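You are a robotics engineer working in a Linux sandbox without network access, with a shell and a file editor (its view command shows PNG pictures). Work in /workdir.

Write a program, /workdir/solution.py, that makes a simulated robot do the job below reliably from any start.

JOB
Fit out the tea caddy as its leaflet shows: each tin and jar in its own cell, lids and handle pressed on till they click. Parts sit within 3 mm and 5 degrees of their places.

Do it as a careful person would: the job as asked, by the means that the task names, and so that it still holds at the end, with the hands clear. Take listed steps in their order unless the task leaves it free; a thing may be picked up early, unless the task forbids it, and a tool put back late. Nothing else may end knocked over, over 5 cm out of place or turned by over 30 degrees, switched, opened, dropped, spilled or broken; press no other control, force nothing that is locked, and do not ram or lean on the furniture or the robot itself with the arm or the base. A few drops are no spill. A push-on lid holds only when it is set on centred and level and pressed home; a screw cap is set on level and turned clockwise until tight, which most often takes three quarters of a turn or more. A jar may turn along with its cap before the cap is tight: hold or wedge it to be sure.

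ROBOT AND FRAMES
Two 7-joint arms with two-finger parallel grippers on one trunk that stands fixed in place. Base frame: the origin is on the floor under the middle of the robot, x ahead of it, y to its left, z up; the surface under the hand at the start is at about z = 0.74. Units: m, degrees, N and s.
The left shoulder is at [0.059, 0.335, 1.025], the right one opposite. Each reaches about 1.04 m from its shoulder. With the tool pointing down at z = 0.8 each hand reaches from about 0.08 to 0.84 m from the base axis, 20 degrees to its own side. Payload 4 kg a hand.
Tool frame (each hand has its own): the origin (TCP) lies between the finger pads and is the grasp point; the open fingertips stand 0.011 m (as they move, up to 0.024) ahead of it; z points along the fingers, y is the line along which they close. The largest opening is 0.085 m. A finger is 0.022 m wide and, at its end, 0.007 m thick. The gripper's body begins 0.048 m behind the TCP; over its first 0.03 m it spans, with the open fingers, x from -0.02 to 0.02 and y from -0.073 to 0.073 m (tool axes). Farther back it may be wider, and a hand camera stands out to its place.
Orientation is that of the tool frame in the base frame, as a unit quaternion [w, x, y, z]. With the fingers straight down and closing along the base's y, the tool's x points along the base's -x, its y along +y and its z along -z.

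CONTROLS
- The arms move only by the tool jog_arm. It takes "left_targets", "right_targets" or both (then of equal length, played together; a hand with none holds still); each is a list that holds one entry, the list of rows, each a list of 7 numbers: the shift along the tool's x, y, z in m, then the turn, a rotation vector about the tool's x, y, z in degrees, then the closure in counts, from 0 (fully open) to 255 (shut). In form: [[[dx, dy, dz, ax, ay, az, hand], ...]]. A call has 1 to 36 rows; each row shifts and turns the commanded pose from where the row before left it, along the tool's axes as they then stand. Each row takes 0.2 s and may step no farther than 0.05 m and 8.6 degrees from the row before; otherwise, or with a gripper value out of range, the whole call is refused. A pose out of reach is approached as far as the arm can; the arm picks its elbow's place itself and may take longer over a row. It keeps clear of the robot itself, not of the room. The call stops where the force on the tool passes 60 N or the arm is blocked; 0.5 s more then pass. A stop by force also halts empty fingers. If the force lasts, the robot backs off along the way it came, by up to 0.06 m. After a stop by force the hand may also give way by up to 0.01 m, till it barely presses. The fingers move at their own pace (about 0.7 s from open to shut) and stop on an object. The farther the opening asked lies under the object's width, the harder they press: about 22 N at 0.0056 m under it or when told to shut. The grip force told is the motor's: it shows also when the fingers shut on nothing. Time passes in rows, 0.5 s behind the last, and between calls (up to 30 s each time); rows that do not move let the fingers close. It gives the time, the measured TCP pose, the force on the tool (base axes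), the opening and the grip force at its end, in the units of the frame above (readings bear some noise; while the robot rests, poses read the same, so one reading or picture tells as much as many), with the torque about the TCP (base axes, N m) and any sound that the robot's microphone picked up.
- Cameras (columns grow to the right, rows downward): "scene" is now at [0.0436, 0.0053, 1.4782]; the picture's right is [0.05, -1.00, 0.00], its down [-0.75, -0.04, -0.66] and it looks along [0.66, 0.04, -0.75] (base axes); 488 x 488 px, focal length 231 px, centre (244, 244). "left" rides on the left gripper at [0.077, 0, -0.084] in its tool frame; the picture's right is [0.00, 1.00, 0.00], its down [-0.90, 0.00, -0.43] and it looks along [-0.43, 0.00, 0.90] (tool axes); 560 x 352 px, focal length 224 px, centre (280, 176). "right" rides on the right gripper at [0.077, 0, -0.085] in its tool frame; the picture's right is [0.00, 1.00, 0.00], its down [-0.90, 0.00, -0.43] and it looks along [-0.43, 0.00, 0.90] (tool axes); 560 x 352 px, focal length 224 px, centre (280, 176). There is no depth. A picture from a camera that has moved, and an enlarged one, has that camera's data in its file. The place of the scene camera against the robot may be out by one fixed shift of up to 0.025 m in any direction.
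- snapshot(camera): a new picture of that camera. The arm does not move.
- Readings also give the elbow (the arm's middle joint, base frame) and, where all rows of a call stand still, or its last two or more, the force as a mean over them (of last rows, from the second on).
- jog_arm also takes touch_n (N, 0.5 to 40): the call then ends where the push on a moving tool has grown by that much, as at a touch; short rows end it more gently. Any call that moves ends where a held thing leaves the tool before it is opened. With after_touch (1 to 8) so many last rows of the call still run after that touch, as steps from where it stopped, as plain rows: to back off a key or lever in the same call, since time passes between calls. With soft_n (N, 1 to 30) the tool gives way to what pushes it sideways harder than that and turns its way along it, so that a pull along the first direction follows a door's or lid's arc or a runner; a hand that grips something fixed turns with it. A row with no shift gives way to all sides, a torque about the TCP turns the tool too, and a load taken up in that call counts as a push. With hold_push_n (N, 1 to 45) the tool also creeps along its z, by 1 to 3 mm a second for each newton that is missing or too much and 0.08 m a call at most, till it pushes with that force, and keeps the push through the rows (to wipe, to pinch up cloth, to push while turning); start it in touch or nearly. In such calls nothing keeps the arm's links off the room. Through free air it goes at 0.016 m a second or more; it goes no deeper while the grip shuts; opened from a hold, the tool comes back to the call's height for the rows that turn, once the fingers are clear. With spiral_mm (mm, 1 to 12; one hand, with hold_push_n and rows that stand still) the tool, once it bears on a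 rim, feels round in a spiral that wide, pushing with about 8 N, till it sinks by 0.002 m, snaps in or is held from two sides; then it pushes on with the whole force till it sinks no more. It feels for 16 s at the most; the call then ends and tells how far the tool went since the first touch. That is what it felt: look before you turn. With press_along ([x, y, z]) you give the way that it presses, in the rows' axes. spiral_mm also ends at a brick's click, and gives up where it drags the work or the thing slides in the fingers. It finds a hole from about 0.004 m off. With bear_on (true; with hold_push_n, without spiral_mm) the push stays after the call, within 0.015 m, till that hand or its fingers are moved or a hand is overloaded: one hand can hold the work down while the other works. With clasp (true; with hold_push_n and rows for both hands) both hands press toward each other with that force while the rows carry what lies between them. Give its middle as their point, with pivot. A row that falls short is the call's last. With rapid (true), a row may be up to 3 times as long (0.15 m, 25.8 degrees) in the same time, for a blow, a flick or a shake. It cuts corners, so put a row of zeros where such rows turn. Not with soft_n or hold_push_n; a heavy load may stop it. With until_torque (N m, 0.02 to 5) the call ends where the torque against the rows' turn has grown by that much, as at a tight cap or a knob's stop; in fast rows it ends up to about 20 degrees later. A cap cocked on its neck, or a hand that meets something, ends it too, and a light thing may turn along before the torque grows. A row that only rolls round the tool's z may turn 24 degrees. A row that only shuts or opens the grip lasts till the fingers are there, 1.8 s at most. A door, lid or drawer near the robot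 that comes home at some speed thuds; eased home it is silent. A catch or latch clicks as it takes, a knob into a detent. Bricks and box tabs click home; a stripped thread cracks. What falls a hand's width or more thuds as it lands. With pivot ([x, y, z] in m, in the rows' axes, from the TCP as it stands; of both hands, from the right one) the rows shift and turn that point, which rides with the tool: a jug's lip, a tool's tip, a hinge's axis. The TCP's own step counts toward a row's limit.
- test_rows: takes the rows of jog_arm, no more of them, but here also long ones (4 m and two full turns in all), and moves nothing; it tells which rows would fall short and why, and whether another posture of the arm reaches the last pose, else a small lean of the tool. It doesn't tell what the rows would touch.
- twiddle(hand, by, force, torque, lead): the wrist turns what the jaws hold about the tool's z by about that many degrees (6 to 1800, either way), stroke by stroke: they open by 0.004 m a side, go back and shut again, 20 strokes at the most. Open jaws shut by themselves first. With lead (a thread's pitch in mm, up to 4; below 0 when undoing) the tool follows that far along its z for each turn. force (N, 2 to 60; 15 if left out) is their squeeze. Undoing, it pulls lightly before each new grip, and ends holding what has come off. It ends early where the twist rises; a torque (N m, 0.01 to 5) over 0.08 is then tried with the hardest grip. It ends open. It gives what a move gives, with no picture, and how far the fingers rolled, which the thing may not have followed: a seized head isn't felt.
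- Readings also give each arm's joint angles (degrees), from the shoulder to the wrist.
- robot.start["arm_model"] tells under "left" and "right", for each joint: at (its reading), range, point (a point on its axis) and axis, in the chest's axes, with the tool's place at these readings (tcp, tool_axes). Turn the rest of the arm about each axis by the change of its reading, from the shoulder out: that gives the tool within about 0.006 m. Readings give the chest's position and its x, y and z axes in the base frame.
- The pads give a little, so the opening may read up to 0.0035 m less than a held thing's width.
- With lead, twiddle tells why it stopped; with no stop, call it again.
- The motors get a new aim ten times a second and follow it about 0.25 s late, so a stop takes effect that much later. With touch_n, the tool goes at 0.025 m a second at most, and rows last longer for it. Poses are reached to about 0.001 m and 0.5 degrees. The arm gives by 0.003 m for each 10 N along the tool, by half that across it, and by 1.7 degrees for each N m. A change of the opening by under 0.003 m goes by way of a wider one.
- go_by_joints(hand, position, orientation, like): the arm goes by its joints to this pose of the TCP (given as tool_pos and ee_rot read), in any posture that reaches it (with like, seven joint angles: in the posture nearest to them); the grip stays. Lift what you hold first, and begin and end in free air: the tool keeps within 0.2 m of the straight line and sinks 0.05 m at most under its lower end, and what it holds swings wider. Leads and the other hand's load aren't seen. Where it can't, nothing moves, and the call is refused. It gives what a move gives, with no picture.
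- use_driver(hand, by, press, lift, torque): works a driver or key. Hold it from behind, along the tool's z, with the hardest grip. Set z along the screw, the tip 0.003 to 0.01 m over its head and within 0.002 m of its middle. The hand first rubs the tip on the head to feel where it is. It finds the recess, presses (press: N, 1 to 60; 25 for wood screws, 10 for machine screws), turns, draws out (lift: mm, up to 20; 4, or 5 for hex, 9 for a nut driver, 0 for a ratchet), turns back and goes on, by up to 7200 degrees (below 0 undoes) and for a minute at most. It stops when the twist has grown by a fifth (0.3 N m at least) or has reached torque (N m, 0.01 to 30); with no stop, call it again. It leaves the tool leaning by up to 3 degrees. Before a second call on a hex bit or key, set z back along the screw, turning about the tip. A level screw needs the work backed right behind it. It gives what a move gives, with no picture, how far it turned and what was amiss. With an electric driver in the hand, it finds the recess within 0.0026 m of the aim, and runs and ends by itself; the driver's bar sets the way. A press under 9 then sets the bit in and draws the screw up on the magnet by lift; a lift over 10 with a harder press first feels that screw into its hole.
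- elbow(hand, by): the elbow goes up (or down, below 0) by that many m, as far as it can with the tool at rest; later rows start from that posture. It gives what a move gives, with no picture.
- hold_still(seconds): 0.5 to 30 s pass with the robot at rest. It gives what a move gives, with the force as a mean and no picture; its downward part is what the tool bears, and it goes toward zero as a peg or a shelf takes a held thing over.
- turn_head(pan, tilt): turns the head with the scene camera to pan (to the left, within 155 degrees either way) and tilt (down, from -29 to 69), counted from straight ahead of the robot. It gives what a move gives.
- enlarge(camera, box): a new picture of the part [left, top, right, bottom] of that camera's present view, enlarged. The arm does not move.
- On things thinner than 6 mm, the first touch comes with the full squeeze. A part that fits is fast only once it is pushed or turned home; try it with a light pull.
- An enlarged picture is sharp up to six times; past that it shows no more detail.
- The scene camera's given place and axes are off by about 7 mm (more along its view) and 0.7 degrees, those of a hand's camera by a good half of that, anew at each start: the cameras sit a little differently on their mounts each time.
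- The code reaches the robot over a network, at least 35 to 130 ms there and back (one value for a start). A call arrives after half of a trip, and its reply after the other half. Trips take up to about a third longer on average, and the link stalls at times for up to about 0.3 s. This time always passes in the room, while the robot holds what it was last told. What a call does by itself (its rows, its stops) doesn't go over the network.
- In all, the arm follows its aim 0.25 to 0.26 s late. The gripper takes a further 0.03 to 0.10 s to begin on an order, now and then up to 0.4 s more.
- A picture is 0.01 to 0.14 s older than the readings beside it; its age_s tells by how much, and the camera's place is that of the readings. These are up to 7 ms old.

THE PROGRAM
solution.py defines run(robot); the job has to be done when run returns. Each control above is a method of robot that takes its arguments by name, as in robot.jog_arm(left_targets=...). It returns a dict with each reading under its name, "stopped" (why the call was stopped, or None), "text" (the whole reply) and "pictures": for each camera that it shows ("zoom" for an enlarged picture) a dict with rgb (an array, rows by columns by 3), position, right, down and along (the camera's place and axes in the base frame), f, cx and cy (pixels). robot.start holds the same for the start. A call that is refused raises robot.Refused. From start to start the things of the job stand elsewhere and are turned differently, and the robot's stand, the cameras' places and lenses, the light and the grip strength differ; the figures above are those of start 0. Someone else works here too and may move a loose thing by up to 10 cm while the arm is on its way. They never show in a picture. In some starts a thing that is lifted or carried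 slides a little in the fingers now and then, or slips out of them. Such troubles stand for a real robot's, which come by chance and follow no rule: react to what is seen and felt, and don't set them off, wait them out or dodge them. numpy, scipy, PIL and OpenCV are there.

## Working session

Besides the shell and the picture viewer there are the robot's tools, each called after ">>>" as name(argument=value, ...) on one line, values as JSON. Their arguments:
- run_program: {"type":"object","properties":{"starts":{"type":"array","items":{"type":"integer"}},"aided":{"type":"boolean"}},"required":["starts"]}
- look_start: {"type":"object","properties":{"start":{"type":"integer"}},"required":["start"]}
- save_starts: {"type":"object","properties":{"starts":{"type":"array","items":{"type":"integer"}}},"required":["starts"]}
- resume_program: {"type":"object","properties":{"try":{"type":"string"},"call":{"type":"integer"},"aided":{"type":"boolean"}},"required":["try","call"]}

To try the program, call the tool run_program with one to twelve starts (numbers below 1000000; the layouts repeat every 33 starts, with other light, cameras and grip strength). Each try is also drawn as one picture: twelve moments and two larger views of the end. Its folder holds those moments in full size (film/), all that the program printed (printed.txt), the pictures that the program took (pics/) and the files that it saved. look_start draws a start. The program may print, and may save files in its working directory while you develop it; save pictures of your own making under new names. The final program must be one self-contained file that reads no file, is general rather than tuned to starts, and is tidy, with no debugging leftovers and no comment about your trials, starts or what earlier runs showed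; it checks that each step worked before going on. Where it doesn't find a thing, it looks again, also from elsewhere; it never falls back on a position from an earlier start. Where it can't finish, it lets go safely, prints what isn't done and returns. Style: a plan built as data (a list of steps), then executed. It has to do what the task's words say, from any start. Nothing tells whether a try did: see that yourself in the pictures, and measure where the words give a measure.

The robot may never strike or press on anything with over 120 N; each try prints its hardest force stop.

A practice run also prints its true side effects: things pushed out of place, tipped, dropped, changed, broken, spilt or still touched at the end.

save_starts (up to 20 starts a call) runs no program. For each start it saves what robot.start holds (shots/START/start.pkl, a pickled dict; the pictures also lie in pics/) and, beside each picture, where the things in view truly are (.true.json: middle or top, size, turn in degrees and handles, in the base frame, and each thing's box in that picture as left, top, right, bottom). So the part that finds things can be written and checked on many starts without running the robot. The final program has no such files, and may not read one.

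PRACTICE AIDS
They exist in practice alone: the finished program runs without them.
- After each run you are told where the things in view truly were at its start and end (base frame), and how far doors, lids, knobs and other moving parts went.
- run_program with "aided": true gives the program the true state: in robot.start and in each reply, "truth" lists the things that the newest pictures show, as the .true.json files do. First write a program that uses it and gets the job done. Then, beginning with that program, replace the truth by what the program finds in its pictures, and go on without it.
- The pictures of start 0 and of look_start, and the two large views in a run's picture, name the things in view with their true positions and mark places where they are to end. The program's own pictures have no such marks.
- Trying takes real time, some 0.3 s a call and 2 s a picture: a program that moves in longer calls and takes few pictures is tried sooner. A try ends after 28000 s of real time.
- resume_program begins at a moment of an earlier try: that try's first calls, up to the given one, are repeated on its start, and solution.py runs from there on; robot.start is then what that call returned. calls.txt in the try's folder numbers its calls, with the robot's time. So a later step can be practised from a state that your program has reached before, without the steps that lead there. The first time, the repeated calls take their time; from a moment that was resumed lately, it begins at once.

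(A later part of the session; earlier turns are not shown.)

```bash
cd /workdir && cat src/40_robot.py
```

```text
# ---------------------------------------------------------------- the robot

UPPER_ARM, FOREARM, WRIST = 0.4208, 0.3144, 0.3095
FULL_OPENING = 0.085
ROWS_PER_CALL = 36
SLACK = 4               # degrees by which a planned pose may be corrected past the limits it was planned in


class Trouble(Exception):
    """A step did not go as planned and has to be tried afresh."""


def finger_tip(opening):
    """How far the fingertips stand ahead of the TCP."""
    return np.sqrt(0.057 ** 2 - (opening / 2 - 0.0055) ** 2) - 0.0324


@lru_cache(maxsize=None)
def gripper(opening):
    """The hand with its camera and wrist, in the tool frame."""
    half, tip = opening / 2, finger_tip(opening)

    def link(start, end, half_width, radius):
        along = np.subtract(end, start)
        solid = Solids.box((-half_width, -radius, -radius / 2), (half_width, radius, norm(along) + radius / 2))
        return solid.moved(pose((0, *start), turn(x=-np.degrees(np.arctan2(*along)))))

    knuckle = (0.057 + 0.13 * half, -0.055 - 0.63 * half)
    finger = (Solids.box((-0.011, half, tip), (0.011, half + 0.007, tip - 0.0375))
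              + Solids.box((-0.0075, half + 0.007, tip - 0.004), (0.0075, half + 0.014, tip - 0.04))
              + Solids.box((-0.0135, half + 0.004, tip - 0.037), (0.0135, half + 0.03, tip - 0.053))
              + link((half + 0.026, tip - 0.046), knuckle, 0.016, 0.007)
              + link(knuckle, (0.031, -0.085), 0.012, 0.007)
              + link((half + 0.007, tip - 0.04), (0.013, -0.077), 0.0195, 0.005))
    return (finger + finger.moved(upright((0, 0, 0), 180))
            + Solids.box((-0.02, -0.022, -0.048), (0.02, 0.022, -0.078))
            + Solids.box((-0.03, -0.042, -0.074), (0.03, 0.042, -0.098))
            + Solids.box((-0.058, -0.019, -0.078), (-0.03, 0.019, -0.116))
            + Solids.box((0.061, -0.013, -0.087), (0.097, 0.013, -0.11))
            + Solids.box((0.035, -0.045, -0.134), (0.082, 0.045, -0.163))
            + Solids.rod((0, 0, -0.09), (0, 0, -0.15), 0.038)
            + Solids.rod((0, 0, -0.15), (0, 0, -WRIST - 0.045), 0.046))


class Arm:
    def __init__(self, rig, side):
        self.rig, self.side = rig, side
        self.sign = 1 if side == "left" else -1
        self.shoulder = np.add(rig.readings["chest position"], rig.readings["arm_model"][side]["point"][1])
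        self.aim, self.closure = self.pose, 0
        self.camera = Camera(side, rig.readings["pictures"][side], self.pose, (0.005,) * 3 + (0.5,) * 3)
        self.held, self.hold, self.way_out = None, None, []
        self.rest = pose((0.36, 0.48 * self.sign, 1.07), tool_axes(60 * self.sign))

    def read(self, name):
        return self.rig.readings[f"{self.side}_{name}"]

    @property
    def other(self):
        return self.rig.left if self is self.rig.right else self.rig.right

    @property
    def pose(self):
        return pose(self.read("tool_pos"), Rotation.from_quat(np.roll(self.read("ee_rot"), -1)).as_matrix())

    @property
    def solids(self):
        wrist, elbow = apply(self.pose, -WRIST * UP), self.read("elbow")
        return (gripper(round(float(self.read("grip_width")), 3)).moved(self.pose)
                + Solids.rod(self.shoulder, elbow, 0.055) + Solids.rod(elbow, wrist, 0.055))

    @property
    def empty(self):
        return self.read("grip_width") < 0.6 * self.hold.width

    def hand(self):
        """The gripper as it stands, with its load, in the tool frame."""
        fingers = gripper(round(float(self.read("grip_width")), 3))
        return fingers + self.held.kind.solids.moved(self.hold.frame) if self.held else fingers

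    def joints(self, frame):
        """The joint angles for a pose with the elbow straight up, signed as for the right arm."""
        wrist = apply(frame, -WRIST * UP) - self.shoulder
        span = np.clip(norm(wrist), UPPER_ARM - FOREARM + 1e-6, UPPER_ARM + FOREARM - 1e-6)
        rise = np.degrees(np.arcsin(unit(wrist)[2]))
        at_shoulder, at_wrist = (np.degrees(np.arccos((span ** 2 + a ** 2 - b ** 2) / (2 * span * a)))
                                 for a, b in ((UPPER_ARM, FOREARM), (FOREARM, UPPER_ARM)))
        forearm = turn(z=bearing(wrist)) @ turn(y=90 - rise + at_wrist)
        hand = forearm.T @ frame[:3, :3]
        roll, bend = -bearing(hand[:, 2]), np.degrees(np.arccos(np.clip(hand[2, 2], -1, 1)))
        return np.array([bearing(wrist), 90 - rise - at_shoulder, 0, at_shoulder + at_wrist, roll, bend, bearing(hand[2])])

    def reaches(self, frame, slack=0):
        azimuth, _, _, elbow, roll, bend, twist = self.joints(frame)
        return min(54 - abs(elbow - 76), 95 - abs(roll), 44 - abs(bend - 64), 145 - abs(twist),
                   55 - abs(azimuth * self.sign + 15)) > -slack

    def strain(self, frame):
        """A cost that grows toward the limits of reach."""
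        _, _, _, elbow, roll, bend, twist = self.joints(frame)
        return (twist / 135) ** 4 + (roll / 90) ** 4 + ((bend - 64) / 42) ** 8 + ((elbow - 76) / 52) ** 8

    def drawn_in(self, frame, pull=0.0):
        """The pose drawn toward the shoulder by that much, or by the nearest length that leaves it in reach."""
        inward = unit((self.shoulder - frame[:3, 3]) * [1, 1, 0])
        frames = [shifted(frame, inward * (pull + more / 100)) for more in sorted(range(-20, 31), key=abs)]
        return next(filter(self.reaches, frames), frames[0])

    def eye(self, frame):
        return apply(frame, self.camera.mount[:3, 3])

    def viewpoint(self, target, twist, pitch, distance):
        """A pose from which the camera looks at the target."""
        axes = tool_axes(bearing(target - self.shoulder) + twist, pitch)
        return self.drawn_in(pose(target - axes @ apply(self.camera.mount, UP * distance), axes))

    def way_to(self, goal, step, start=None):
        """Poses on the straight way from the present aim to the goal, turning the way the wrist allows."""
        start = self.aim if start is None else start
        (heading, tilt), (end_heading, end_tilt) = heading_and_swing(start), heading_and_swing(goal)
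        sweep = wrap(end_heading - heading)
        here, there = self.joints(start), self.joints(goal)
        twist = -self.sign * self.read("joint angles")[6]
        winding = (there[0] + there[6]) - (here[0] + twist + wrap(here[6] - twist))
        sweep += 360 * np.round((winding - sweep) / 360)
        count = max(norm(goal[:3, 3] - start[:3, 3]) / step, (abs(sweep) + norm(end_tilt - tilt)) / 8)
        return [pose(start[:3, 3] + share * (goal - start)[:3, 3],
                     turn(*(tilt + share * (end_tilt - tilt))) @ tool_axes(heading + share * sweep))
                for share in np.linspace(0, 1, int(count) + 2)]

    def targets(self, way):
        steps = (inv(a) @ b for a, b in zip(way, way[1:]))
        rows = [[*step[:3, 3].tolist(), *turn_vector(step).tolist(), self.closure] for step in steps]
        return {f"{self.side}_targets": [rows]}

    def follow(self, way, **options):
        """Goes along the poses. Tells whether a touch ended the way, and keeps track of the commanded pose."""
        for first in range(0, len(way) - 1, ROWS_PER_CALL):
            part = way[first:first + ROWS_PER_CALL + 1]
            reply = self.rig.call("jog_arm", **self.targets(part), **options)
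            stop, self.aim = reply["stopped"] or "", self.pose
            if self.held and self.empty:
                raise Trouble(f"the {self.held.name} slipped out of the hand")
            if any("out of reach" in key for key in reply):
                raise Trouble(f"the {self.side} arm fell short")
            if "touch_n" in options and "row's line" in stop:
                start, along = part[0][:3, 3], unit((part[-1] - part[0])[:3, 3])
                self.aim = pose(start + along * ((self.pose[:3, 3] - start) @ along), part[-1][:3, :3])
                return True
            if stop:
                raise Trouble(f"the {self.side} arm was stopped: {stop}")
            if "hold_push_n" not in options:
                self.aim = part[-1]
        return False

    def move(self, goal, step=0.04):
        """A move through free air. What is left of the way shows how far the tracked aim is off."""
        self.follow(self.way_to(goal, step))
        self.aim = pose(goal[:3, 3] + 0.4 * (self.pose - goal)[:3, 3],
                        turn(*0.4 * turn_vector(self.pose @ inv(goal))) @ goal[:3, :3])

    def leave(self):
        """Goes what is left of the way out, which is noted wherever the hand goes in among things."""
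        while self.way_out:
            self.move(self.way_out[0], 0.008)
            self.way_out.pop(0)

    def feel(self, goal, force, step=0.004):
        return self.follow(self.way_to(goal, step), touch_n=force)

    def lower(self, height, force):
        return self.feel(shifted(self.aim, UP * (height - self.aim[2, 3])), force, 0.002)

    def cross(self, goal):
        """A move of any length, by the joints where rows would run into a joint's limit."""
        way = self.way_to(goal, 0.045)
        rows = self.targets(way[:-1:len(way) // ROWS_PER_CALL + 1] + [goal])
        if len(way) > 5 and any("fall short" in key for key in self.rig.call("test_rows", **rows)):
            like = self.joints(goal) * np.where(np.arange(7) % 2, 1, -self.sign)
            self.rig.call("go_by_joints", hand=self.side, position=goal[:3, 3].tolist(), like=like.tolist(),
                          orientation=np.roll(Rotation.from_matrix(goal[:3, :3]).as_quat(), 1).tolist())
            self.aim = self.pose
        if not np.allclose(goal, self.aim, atol=0.002):
            self.move(goal, 0.045)

    def rummage(self, radius):
        """Bears down lightly and circles outward, so that the held thing drops into its opening."""
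        spiral = [turn(z=51 * k) @ (radius * (0.3 + 0.7 * k / 23), 0, 0) for k in range(24)]
        way = [self.aim] + [shifted(self.aim, shift) for shift in spiral] + [self.aim]
        self.follow(way, hold_push_n=2, press_along=(-self.aim[2, :3]).tolist())

    def grip(self, opening):
        self.closure = int(np.interp(opening, [0, 0.0185, 0.049, 0.0686, FULL_OPENING], [255, 200, 110, 50, 0]))
        self.follow([self.aim, self.aim])


class Rig:
    """The robot with its latest readings."""

    def __init__(self, robot):
        self.robot, self.readings, self.sounds = robot, dict(robot.start), []
        self.arms = self.left, self.right = Arm(self, "left"), Arm(self, "right")
        self.head = Camera("scene", self.readings["pictures"]["scene"], pose(), (0.02,) * 3 + (0.8,) * 3)

    def call(self, control, **arguments):
        try:
            reply = getattr(self.robot, control)(**arguments)
        except self.robot.Refused as refusal:
            raise Trouble(f"{control} was refused: {refusal}")
        self.readings.update(reply)
        if reply.get("heard"):
            self.sounds.append(str(reply["heard"]))
        for arm in self.arms:
            if arm.held:
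                arm.held.frame = arm.pose @ arm.hold.frame
        return reply

    def turn_head(self, pan, tilt):
        self.call("turn_head", pan=pan, tilt=tilt)
        self.head.mount = shot_frame(self.call("snapshot", camera="scene")["pictures"]["scene"])

    def clicks(self):
        return sum(sound.count("snap") + sound.count("click") for sound in self.sounds)

    def look(self, arm, points, margin=0.01):
        """A picture by that arm's camera, or by the head's, enlarged to the points."""
        camera, carrier = (arm.camera, arm.pose) if arm else (self.head, pose())
        box = camera.box_round(apply(inv(carrier), points), margin)
        reply = self.call("enlarge", camera=camera.name, box=box) if box else self.call("snapshot", camera=camera.name)
        return Picture(*reply["pictures"].values(), camera, join(arm.solids for arm in self.arms))
```

```bash
cd /workdir && cat src/50_world.py
```

```text
# ---------------------------------------------------------------- the world

CADDY_VIEWS = [(-110, -10, 0.31, 0.05), (-40, 15, 0.36, -0.1), (35, 0, 0.24, 0.08), (115, -10, 0.33, -0.06)]
SEARCH_SPOTS = [(0.5, 0.3), (0.8, 0.33), (0.72, 0.05), (0.52, 0.05)]
SEARCH_VIEWS = [[(-60, 10, 0.33), (-20, 35, 0.33), (20, 30, 0.33), (60, 10, 0.33)],
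                [(70, 0, 0.28), (40, 25, 0.28), (-40, 25, 0.28), (-70, 0, 0.28)]]
HEAD_TURNS = [(10, 44), (-4, 54), (3, 49)]
CLOSE_VIEWS = [(-75, -10, 0.27), (0, 15, 0.27), (75, -10, 0.27), (-40, 20, 0.33), (40, 20, 0.33), (0, 40, 0.36)]
TABLE_LOW, TABLE_HIGH = np.array([0.25, -0.62]), np.array([1.0, 0.62])


def best_fitting(name, kind, frames, pictures, count):
    """Of the first frames, the one where that kind fits the pictures best, or None where none fits."""
    guesses = [Thing(name, kind, frame) for frame in itertools.islice(frames, count)]
    for guess in guesses:
        nudge(guess, pictures, slides(0.009, 0.003, (-2, 0, 2)), 0.003)
        fit([guess], pictures, STANDING)
    supports = [support(guess, pictures) for guess in guesses]
    return guesses[np.argmax(supports)] if max(supports, default=0) > 0.45 else None


def ratings_of(thing, pictures, others):
    """For each name that a thing of its kind may have, how well its shape and colour in the pictures suit it."""
    shape, seen = support(thing, pictures, others), side_colours(thing, pictures, others)
    if thing.flat:
        return {thing.name: shape - 3 * max(0, colour_miss(seen, FLAT_COLOURS[thing.kind]) - 0.07)}
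    return {name: shape + 0.06 - 1.3 * colour_miss(seen, colour)
            for name, (kind, colour) in COLOURS.items() if kind.bands == thing.kind.bands}


def resembles(thing, pictures, others):
    """Whether close pictures show the thing's shape and colour at its place."""
    colour, allowed = (FLAT_COLOURS[thing.kind], 0.08) if thing.flat else (COLOURS[thing.name][1], 0.14)
    return support(thing, pictures, others) > 0.6 and colour_miss(side_colours(thing, pictures, others), colour) < allowed


def tray_colours(frame, pictures, others=Solids()):
    points = apply(frame, grid((-0.1, -0.12, TRAY_FLOOR), (0.1, 0.12, TRAY_FLOOR), 0.01))
    return np.vstack([picture.colours(picture.project(points))[picture.shows(points, others)] for picture in pictures])


def pale(colours):
    return colours[:, 2] > 0.66 * colours[:, 0]


class World:
    """Where everything is, as far as the robot has seen it."""

    def __init__(self, rig):
        self.rig, self.surveyed, self.head_turns = rig, False, itertools.cycle(HEAD_TURNS)
        self.caddy, self.rack, self.leaflet, self.trays, self.fence = None, None, None, [], Solids()
        self.loose, self.seated, self.lost = [], [], []
        self.finds = []     # a place where something keeps being found and lost again is trusted less each time

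    def solids(self, *but):
        things = [self.caddy, self.rack, self.leaflet, *self.trays, *self.loose, *self.seated, *(arm.held for arm in self.rig.arms)]
        return join([self.fence] + [thing.solids for thing in things if thing and thing not in but])

    def ground(self):
        table = Solids.box((0.15, -1, TABLE - 0.1), (1.3, 1, TABLE)).only([0])
        return join([table, CADDY_BOTTOM.moved(self.caddy.frame)] + [TRAY_BOTTOM.moved(tray.frame) for tray in self.trays])

    def floor(self, point):
        ground = self.ground()
        under = ground.distances([(*point[:2], TABLE + 0.001)])[:, 0] < 0
        return ground.bounds()[1][under, 2].max(initial=TABLE)

    def in_rack(self, thing):
        return thing in self.loose and any(kind is thing.kind and np.allclose(self.rack.frame @ place, thing.frame, atol=1e-4)
                                           for _, kind, place in RACK_PLACES)

    def shift(self, thing, frame):
        """Moves a thing together with those that go with it."""
        group = [thing]
        if thing is self.caddy:
            group += self.seated
        elif (thing is self.rack or self.in_rack(thing)) and lean(frame) < 0.5:
            tray = min(self.trays, key=lambda tray: norm(tray.middle - self.rack.middle))
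            group = [self.rack, tray, *filter(self.in_rack, self.loose)]
        change = frame @ inv(thing.frame)
        for part in group:
            part.frame = change @ part.frame

    def lose(self, thing):
        self.loose.remove(thing)
        self.lost.append(thing)

    def regain(self, thing, frame):
        thing.frame = frame
        self.lost.remove(thing)
        self.loose.append(thing)
        self.finds.append(thing.middle)

    # ---- going about

    def travel(self, arm, goal):
        """Takes the hand and its load up, across over everything, and down to the goal."""
        arm.leave()
        room, hand = self.solids(arm.held) + arm.other.solids, arm.hand()
        gap = min(hand.moved(end).gap(room, 0.025) for end in (arm.aim, goal))
        wide = gap - 0.2 * abs(gap) - 0.0003
        lowest = TABLE + TIN.height + 0.02 - min(hand.moved(pose(rotation=end[:3, :3])).wire[:, 2].min() for end in (arm.aim, goal))
        if norm((goal - arm.aim)[:2, 3]) < 0.06:
            lowest = TABLE
        for margin, rise, pull in itertools.product((wide, min(wide, 0.0005)), (0, 0.03, 0.06, 0.1, 0.15, 0.2), (0, 0.08, 0.16)):
            level = max(lowest, min(arm.aim[2, 3], goal[2, 3]) + rise, max(arm.aim[2, 3], goal[2, 3]) - 0.15 * (rise == 0))
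            up, over = (arm.drawn_in(shifted(end, UP * max(0, level - end[2, 3])), pull) if pull or level > end[2, 3] else end
                        for end in (arm.aim, goal))
            way = arm.way_to(up, 0.03) + arm.way_to(over, 0.03, up) + list(spread(over, goal, 0.03))
            if all(hand.moved(frame).gap(room, margin) >= margin for frame in way):
                for stop in (up, over, goal):
                    arm.cross(stop)
                return
        raise Trouble(f"no free way for the {arm.side} hand")

    def park(self, *arms):
        for arm in arms or self.rig.arms:
            if norm(arm.aim[:3, 3] - arm.rest[:3, 3]) > 0.02:
                self.travel(arm, arm.rest)

    def overview(self):
        """The table in six enlarged pictures by the head's camera."""
        self.park()
        return [self.rig.look(None, [*grid((x - 0.17, y - 0.2, TABLE), (x + 0.17, y + 0.2, TABLE), 0.1), (x + 0.17, y, z)], 0.02)
                for x, z in ((0.44, 0.85), (0.78, 1.02)) for y in (-0.36, 0.04, 0.44)]

    def view(self, arm, target, twist, pitch, distance, points, margin):
        """A picture of the target by that hand, as a list that is empty where the view is not to be had."""
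        frame = arm.viewpoint(target, twist, pitch, distance)
        if not arm.reaches(frame) or arm.hand().moved(frame).gap(self.solids(arm.held), 0.03) < 0.03:
            return []
        self.travel(arm, frame)
        return [self.rig.look(arm, points, margin)]

    def view_caddy(self, arm, choice):
        """A picture of the caddy across one of its corners, the easiest for that hand first."""
        target = self.caddy.middle + UP * 0.04
        straight, now = bearing(target - arm.shoulder), heading_and_swing(arm.aim)[0]
        twists = wrap(bearing(self.caddy.frame[:, 0]) + np.arange(45, 360, 90) - straight)
        twists = sorted(twists[np.abs(twists) < 125], key=lambda twist: abs(twist - wrap(now - straight)))
        return self.view(arm, target, twists[choice], -5, 0.32, [*self.caddy.solids.wire, target + UP * 0.1], 0.02)

    def view_across(self, arm):
        """A picture that shows the thing in that hand from its side, by the head or by the other hand."""
        thing, other = arm.held, arm.other
        screens = self.solids(thing) + arm.solids

        def worth(eye):
            facing = abs(unit(eye - thing.middle) @ arm.pose[:3, 1])
            return facing * np.mean(~screens.hide(eye, thing.solids.wire))

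        if worth(self.rig.head.mount[:3, 3]) > 0.27:
            other = None
        elif norm(other.eye(other.aim) - thing.middle) > 0.42 or worth(other.eye(other.aim)) < 0.27:
            frames = [other.viewpoint(thing.middle, twist, pitch, 0.33) for twist in range(-120, 121, 30) for pitch in (-30, -15)]
            frames = [frame for frame in frames if other.reaches(frame) and other.hand().moved(frame).gap(screens, 0.05) >= 0.05]
            if not frames:
                return []
            self.travel(other, max(frames, key=lambda frame: worth(other.eye(frame)) - 0.1 * other.strain(frame)))
        if norm(thing.middle - self.caddy.middle) > 0.2:
            return [self.rig.look(other, thing.solids.wire, 0.02)]
        return [self.aligned(self.rig.look(other, (thing.solids + self.caddy.solids).wire, 0.02))]

    def aligned(self, picture):
        """The picture, with its camera's place made to agree with where the caddy is known to be."""
        known = self.caddy.frame
        if self.measure(self.caddy, [picture]):
            picture.given = known @ inv(self.caddy.frame) @ picture.given
            self.shift(self.caddy, known)
        return picture

    # ---- the first survey

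    def survey(self):
        """Corrects the cameras on the caddy, and finds everything."""
        if self.caddy:
            self.rig.turn_head(*next(self.head_turns))
        self.loose, scene = [], self.overview()
        self.find_caddy(scene)
        self.find_fixtures(scene)
        seen = {arm: self.calibrate_hand(arm) for arm in (self.rig.right, self.rig.left)}
        if calibrate(self.rig.head, self.caddy, scene, KNOWN) < 0.7:
            raise Trouble("the head's camera does not show the caddy where the hand's does")
        self.find_fixtures(scene)
        self.find_front(scene + seen[self.rig.left] + seen[self.rig.right])
        for pictures in (scene, *seen.values()):
            self.balance_white(pictures)
        self.lost = [Thing(name, kind, None) for name, (kind, _) in COLOURS.items() for _ in range(4 if kind is LID else 1)]
        self.surveyed = True
        self.search(scene)

    def find_caddy(self, scene):
        """Looks for the caddy with the head's camera, then with each hand's, and corrects the head's camera on it."""
        middle = np.array([0.52, 0.07, TABLE])
        for arm in (None, *self.rig.arms):
            pictures = self.view(arm, middle, 0, 10, 0.42, [middle], 1) if arm else scene
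            self.park()
            for frame in itertools.islice(matches(CADDY, pictures, (0.3, -0.3), (0.8, 0.45), TABLE, range(0, 180, 4), 0.008), 3):
                self.caddy, self.rig.head.correction = Thing("caddy", CADDY, frame), pose()
                if calibrate(self.rig.head, self.caddy, scene, STANDING) > 0.7:
                    return
        raise Trouble("the caddy is not in sight")

    def calibrate_hand(self, arm):
        pictures, middle = [], self.caddy.middle
        for twist, pitch, distance, aside in CADDY_VIEWS:
            target = middle + turn(z=bearing(middle - arm.shoulder) + twist) @ (0, aside, 0)
            pictures += self.view(arm, target, twist, pitch, distance, self.caddy.solids.wire, 0.04)
        self.park(arm)
        if len(pictures) < 3 or calibrate(arm.camera, self.caddy, pictures, STANDING) < 0.6:
            raise Trouble(f"the {arm.side} hand's pictures do not agree on the caddy")
        return pictures

    def find_fixtures(self, scene):
        """The leaflet, the trays, and the rack in which the handle and the dividers stand."""
        frames = matches(LEAFLET, scene, (0.75, -0.3), (1.05, 0.5), TABLE, (-2, 0, 2), 0.005)
        self.leaflet = leaflet = best_fitting("leaflet", LEAFLET, frames, scene, 6)
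        frames = matches(TRAY, scene, (0.35, -0.5), (0.85, 0.7), TABLE, range(-6, 7, 3), 0.008)
        frames = [frame for frame in itertools.islice(frames, 80) if pale(tray_colours(frame, scene)).mean() > 0.5]
        self.trays = [best_fitting("tray", TRAY, (frame for frame in frames if side * (frame[1, 3] - leaflet.middle[1]) > 0), scene, 10)
                      for side in (-1, 1) if leaflet]
        if not leaflet or not all(self.trays):
            raise Trouble("the leaflet or a tray is not in sight")
        frames = [next(matches(HANDLE, scene, tray.middle - 0.16, tray.middle + 0.16, TABLE + TRAY_FLOOR, (87, 90, 93), 0.004),
                       tray.frame) for tray in self.trays]
        handle = best_fitting("handle", HANDLE, frames, scene, 2)
        if not handle:
            raise Trouble("the handle is not in sight")
        self.rack = Thing("rack", RACK, handle.frame)
        self.loose = [Thing(name, kind, handle.frame @ place) for name, kind, place in RACK_PLACES]
        self.fence_in()

    def fence_in(self):
        """Marks off the wall behind the leaflet, the screen that hangs on it, and the wall on the left."""
        back, middle = self.leaflet.frame[:2, 3]
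        left = max(tray.middle[1] for tray in self.trays) + TRAY_HALF[1] + 0.1
        self.fence = (Solids.box((back + 0.065, -1, TABLE), (back + 0.2, 1, 1.6))
                      + Solids.box((back + 0.01, -1, TABLE + 0.298), (back + 0.2, middle - 0.28, 1.6))
                      + Solids.box((0, left, TABLE), (back + 0.2, left + 0.1, 1.6))).only([0, 1, 2])

    def find_front(self, pictures):
        """Turns the caddy's frame so that the side with the brass plate is its front."""
        plate = grid((-0.04, -0.0653, 0.014), (0.04, -0.0653, 0.03), 0.004)
        beside = plate * (0.5, 1, 1) + np.sign(plate + 1e-4) * (0.065, 0, 0)
        frames, shines = [self.caddy.frame @ upright((0, 0, 0), yaw) for yaw in (0, 180)], []
        for frame in frames:
            shine, weight = 0.03 * 0.33, 0.03
            for picture in pictures:
                facing = unit(picture.eye - apply(frame, plate.mean(0))) @ -frame[:3, 1]
                patches = [points[picture.shows(points, own=self.caddy.solids)] for points in (apply(frame, plate), apply(frame, beside))]
                if facing > 0.12 and min(map(len, patches)) > len(plate) / 2:
                    on, off = (np.median(picture.colours(picture.project(points))[:, 1]) + 5 for points in patches)
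                    shine, weight = shine + facing ** 2 * np.log(on / off), weight + facing ** 2
            shines.append(shine / weight)
        if abs(shines[0] - shines[1]) < 0.12:
            raise Trouble("the caddy's front could not be told from its back")
        self.caddy.frame = frames[np.argmax(shines)]

    def balance_white(self, pictures):
        seen = np.vstack([tray_colours(tray.frame, pictures, self.solids()) for tray in self.trays])
        pictures[0].camera.white = np.median(seen[pale(seen)], 0) if pale(seen).sum() > 30 else self.rig.head.white

    # ---- finding

    def search(self, scene=None):
        """Finds what is lost: with the head's camera, then with the hands' from other sides."""
        if not scene:
            scene = self.overview()
            self.review(scene)
        for _ in range(2):
            self.detect(scene, 0.64)
        for arm in self.rig.arms:
            if self.lost and not arm.held:
                arm.grip(FULL_OPENING)
        for reach in (0.15, 0.5):
            self.detect_fallen(scene, reach)
        for views, arm in itertools.product(SEARCH_VIEWS, (self.rig.right, self.rig.left)):
            if self.lost:
                self.park()
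                spots = [np.array([x, y * arm.sign, TABLE + 0.03]) for x, y in SEARCH_SPOTS]
                pictures = [picture for spot, view in zip(spots, views) for picture in self.view(arm, spot, *view, [spot], 1)]
                self.detect(pictures, 0.56)
                self.detect_fallen(pictures, 0.35)

    def review(self, scene):
        """Follows the caddy and the rack to where they are now, and checks on all loose things."""
        if not self.measure(self.caddy, scene) and not self.follow(self.caddy, CADDY, scene):
            raise Trouble("the caddy is not in sight")
        self.check(self.loose, scene)
        if any(thing.kind is HANDLE for thing in self.lost):
            self.follow(self.rack, HANDLE, scene)

    def follow(self, thing, kind, scene):
        """Moves the thing to where, some way off, the pictures show that kind. Tells whether they do."""
        place, yaws = thing.frame[:3, 3], bearing(thing.frame[:, 0]) + np.arange(-60, 61, 3)
        found = best_fitting("", kind, matches(kind, scene, place - 0.13, place + 0.13, place[2], yaws, 0.005), scene, 4)
        if found:
            self.shift(thing, found.frame)
        return bool(found)

    def detect(self, pictures, sure):
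        """Looks in the pictures for the things that are lost, the tall ones first as they hide others."""
        for kinds in ((HANDLE,), DIVIDERS, (TIN, LIDDED_TIN, JAR), (LID,)):
            guesses = [guess for kind in kinds if any(thing.kind is kind for thing in self.lost)
                       for guess in itertools.islice(self.guesses(kind, pictures), 36)]
            ratings = {guess: self.rate(guess, pictures) for guess in guesses}
            while True:
                pairs = [(ratings[guess][thing.name], guess, thing) for guess in guesses for thing in self.lost
                         if thing.kind is guess.kind and self.suits(thing.name, ratings[guess])]
                rating, best, thing = max(pairs, key=lambda pair: pair[0], default=(0, None, None))
                if rating < sure:
                    break
                self.regain(thing, best.frame)
                ratings.update({guess: self.rate(guess, pictures) for guess in guesses if norm(guess.middle - best.middle) < 0.16})

    def suits(self, name, ratings):
        """Whether that name is rated clearly over those of the other lost things, and not under any."""
        lost = [thing.name for thing in self.lost]
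        return name in ratings and all(ratings[name] > rating + (0.04 if other in lost else -0.03)
                                       for other, rating in ratings.items() if other != name)

    def guesses(self, kind, pictures):
        """Free places in sight where a thing of that kind may stand."""
        others = self.solids()
        if not kind.bands:
            yield from (Thing(name, kind, self.rack.frame @ place) for name, its_kind, place in RACK_PLACES if its_kind is kind)
            return
        for frame in itertools.islice(matches(kind, pictures, TABLE_LOW, TABLE_HIGH, TABLE + 0.002, [0], 0.004), 200):
            guess = Thing("", kind, upright((*frame[:2, 3], self.floor(frame[:3, 3]))))
            if guess.solids.gap(others, 0.001) > -0.01 and sights_of(guess, pictures, others):
                nudge(guess, pictures, slides(0.01, 0.002), 0.002, others)
                yield guess

    def rate(self, guess, pictures):
        """Fits a thing on its level to the pictures. Tells for each name how well shape and colour suit it."""
        others = self.solids()
        overlaps = not guess.flat and guess.solids.gap(others, 0.001) < -0.006
        if overlaps or any(norm(thing.middle - guess.middle) < 0.02 for thing in self.loose + self.seated):
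            return {}
        fitted = replace(guess) if guess.flat else guess
        fit([fitted], pictures, STANDING, FINE[:3], others)
        distrust = 0.04 * sum(norm(place - guess.middle) < 0.01 for place in self.finds)
        return {name: rating - distrust for name, rating in ratings_of(fitted, pictures, others).items()}

    def detect_fallen(self, pictures, reach):
        """Looks for each lost thing, lying or standing on anything, around where it was last."""
        for thing in [thing for thing in self.lost if thing.frame is not None]:
            guesses = self.fallen_guesses(thing, pictures, reach)
            apart = [guess for k, guess in enumerate(guesses) if all(norm(guess.middle - other.middle) > 0.05 for other in guesses[:k])]
            if found := next(filter(None, map(self.examine, apart[:3])), None):
                self.regain(thing, found.frame)

    def fallen_guesses(self, thing, pictures, reach):
        """Where and how the thing may lie, within reach of where it was; the likeliest first."""
        kind, others, ratings = thing.kind, self.solids(), {}
        low, high = np.maximum(thing.middle[:2] - reach, TABLE_LOW), np.minimum(thing.middle[:2] + reach, TABLE_HIGH)
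        step = np.degrees(0.007 / norm(np.ptp(kind.solids.wire, axis=0) / 2))
        for rotation in FALLEN[kind] + (LEANING.get(kind, []) if thing.flat else [turn()]):
            yaws = [0] if abs(rotation[2, 2]) > 0.9 and not thing.flat else np.arange(0, 360, step)
            frames = matches(kind, pictures, low, high, TABLE + 0.01, yaws, 0.005, kind.resting(rotation))
            for frame in itertools.islice(frames, int(100 * reach) + 3):
                guess = self.bedded(replace(thing, frame=frame), pictures[0].eye)
                nudge(guess, pictures, slides(0.012, 0.003, (-step, -step / 2, 0, step / 2, step)), 0.003, others)
                fit([guess], pictures, STANDING, FINE[:3], others)
                ratings[guess] = ratings_of(guess, pictures, others)[thing.name]
        return sorted((guess for guess in ratings if ratings[guess] > 0.35), key=ratings.get, reverse=True)

    def bedded(self, thing, eye):
        """The thing, moved along the line of sight to the lowest place where it lies free."""
        room, toward = self.solids() + self.ground(), (eye - thing.middle) / (eye - thing.middle)[2]
        for rise in np.arange(-0.01, 0.1, 0.0025):
            raised = replace(thing, frame=shifted(thing.frame, toward * rise))
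            if raised.solids.gap(room, 0.001) > -0.0015:
                return raised
        return thing

    def examine(self, guess):
        """Looks closely, from several sides, where a thing may have fallen. Gives it as it lies there, or None."""
        arm = min(self.rig.arms, key=lambda arm: norm(guess.middle - arm.shoulder))
        self.park(arm.other)
        views = (picture for view in CLOSE_VIEWS for picture in self.view(arm, guess.middle, *view, guess.solids.wire, 0.05))
        pictures = list(itertools.islice(views, 3))
        return self.lying(guess, pictures) if len(pictures) > 1 else None

    def lying(self, guess, pictures):
        """The thing as it best fits the pictures near the guess, at rest on something, or None."""
        others, room, worth = self.solids(), self.solids() + self.ground(), {}
        starts = [guess] + [start for picture in pictures for start in self.fallen_guesses(guess, [picture], 0.05)[:2]]
        for start in starts + [start.turned_over() for start in starts]:
            level, tilted = replace(start), replace(start)
            nudge(level, pictures, slides(0.021, 0.003, range(-8, 9, 2)), 0.003, others)
            fit([level], pictures, STANDING, others=others)
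            fit_freely(tilted, pictures, others)
            for found, bonus in ((level, 4), (tilted, 0)):
                cores = room.distances(found.solids.frames[:, :3, 3])
                if -0.003 < found.solids.gap(room, 0.005) < 0.004 and cores.min() > 0.001 and resembles(found, pictures, others):
                    worth[found] = evidence(found, pictures, others) + bonus
        return max(worth, key=worth.get) if max(worth.values(), default=0) > 60 else None

    # ---- measuring

    def measure(self, thing, pictures, doubt=STANDING, moves=None, axes=np.eye(3)):
        """Corrects the thing's place by the pictures. Tells whether it is near there, or None where they leave that open."""
        others, stayed, moved = self.solids(thing), replace(thing), replace(thing)
        if sum(len(points) for _, points, _ in sights_of(thing, pictures, others)) < 40:
            return None
        if thing.kind is HANDLE:
            rock(moved, pictures, 0.01 if thing in self.loose else HANDLE_BAR, others)
        nudge(moved, pictures, moves or slides(0.012, 0.002, range(-4, 5, 2) if thing.flat else [0]), 0.002, others)
        fit([moved], pictures, doubt, others=others, axes=axes)
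        fit([stayed], pictures, np.multiply(doubt, 0.2), others=others, axes=axes)
        supports = [support(guess, pictures, others) for guess in (stayed, moved)]
        if max(supports) < 0.45:
            return False if max(supports) < 0.33 else None
        self.shift(thing, (moved if supports[1] > supports[0] + 0.04 else stayed).frame)
        return True

    def measure_hold(self, arm, pictures):
        """Corrects how the held thing sits between the pads, along which it may have slid."""
        found = self.measure_in_plane(arm.held, pictures, arm.pose[:3, :3])
        arm.hold = replace(arm.hold, frame=inv(arm.pose) @ arm.held.frame)
        return found

    def measure_in_plane(self, thing, pictures, axes):
        """Measures a thing that is free only in the x-z plane of the axes."""
        moves = grid((-0.024, 0, -0.028), (0.024, 0, 0.028), 0.002) @ axes.T, [turn(*axes[:, 1] * a) for a in range(-24, 25, 2)]
        return self.measure(thing, pictures, (0.005, 0.002, 0.005, 5 if thing.kind is HANDLE else 1, 5, 1), moves, axes)

    def measure_across(self, thing, pictures):
        """Measures a divider only across its length, as its ends are easily mistaken for those of its slot."""
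        axes = thing.frame[:3, :3]
        moves = grid((0, -0.012, 0), (0, 0.012, 0), 0.002) @ axes.T, [turn(z=yaw) for yaw in (-2, 0, 2)]
        return self.measure(thing, pictures, KNOWN[:1] + STANDING[1:], moves, axes)

    def check_caddy(self, pictures):
        if self.measure(self.caddy, pictures) is False:
            raise Trouble("the caddy is not where it was")

    def check(self, things, pictures):
        """Measures loose things. Gives those that now count as lost, and lids that are seen to lie the other way up."""
        changed = []
        for thing in sorted(things, key=lambda thing: norm(thing.middle - pictures[0].eye)):
            slotted = thing.kind in DIVIDERS and self.in_rack(thing)
            if (self.measure_across if slotted else self.measure)(thing, pictures) is False:
                self.lose(thing)
                changed.append(thing)
            elif thing.kind is LID:
                as_known, other_way = (evidence(lid, pictures, self.solids(thing)) for lid in (thing, thing.turned_over()))
                if other_way > as_known + 14:
                    thing.frame = thing.turned_over().frame
                    changed.append(thing)
        return changed
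```

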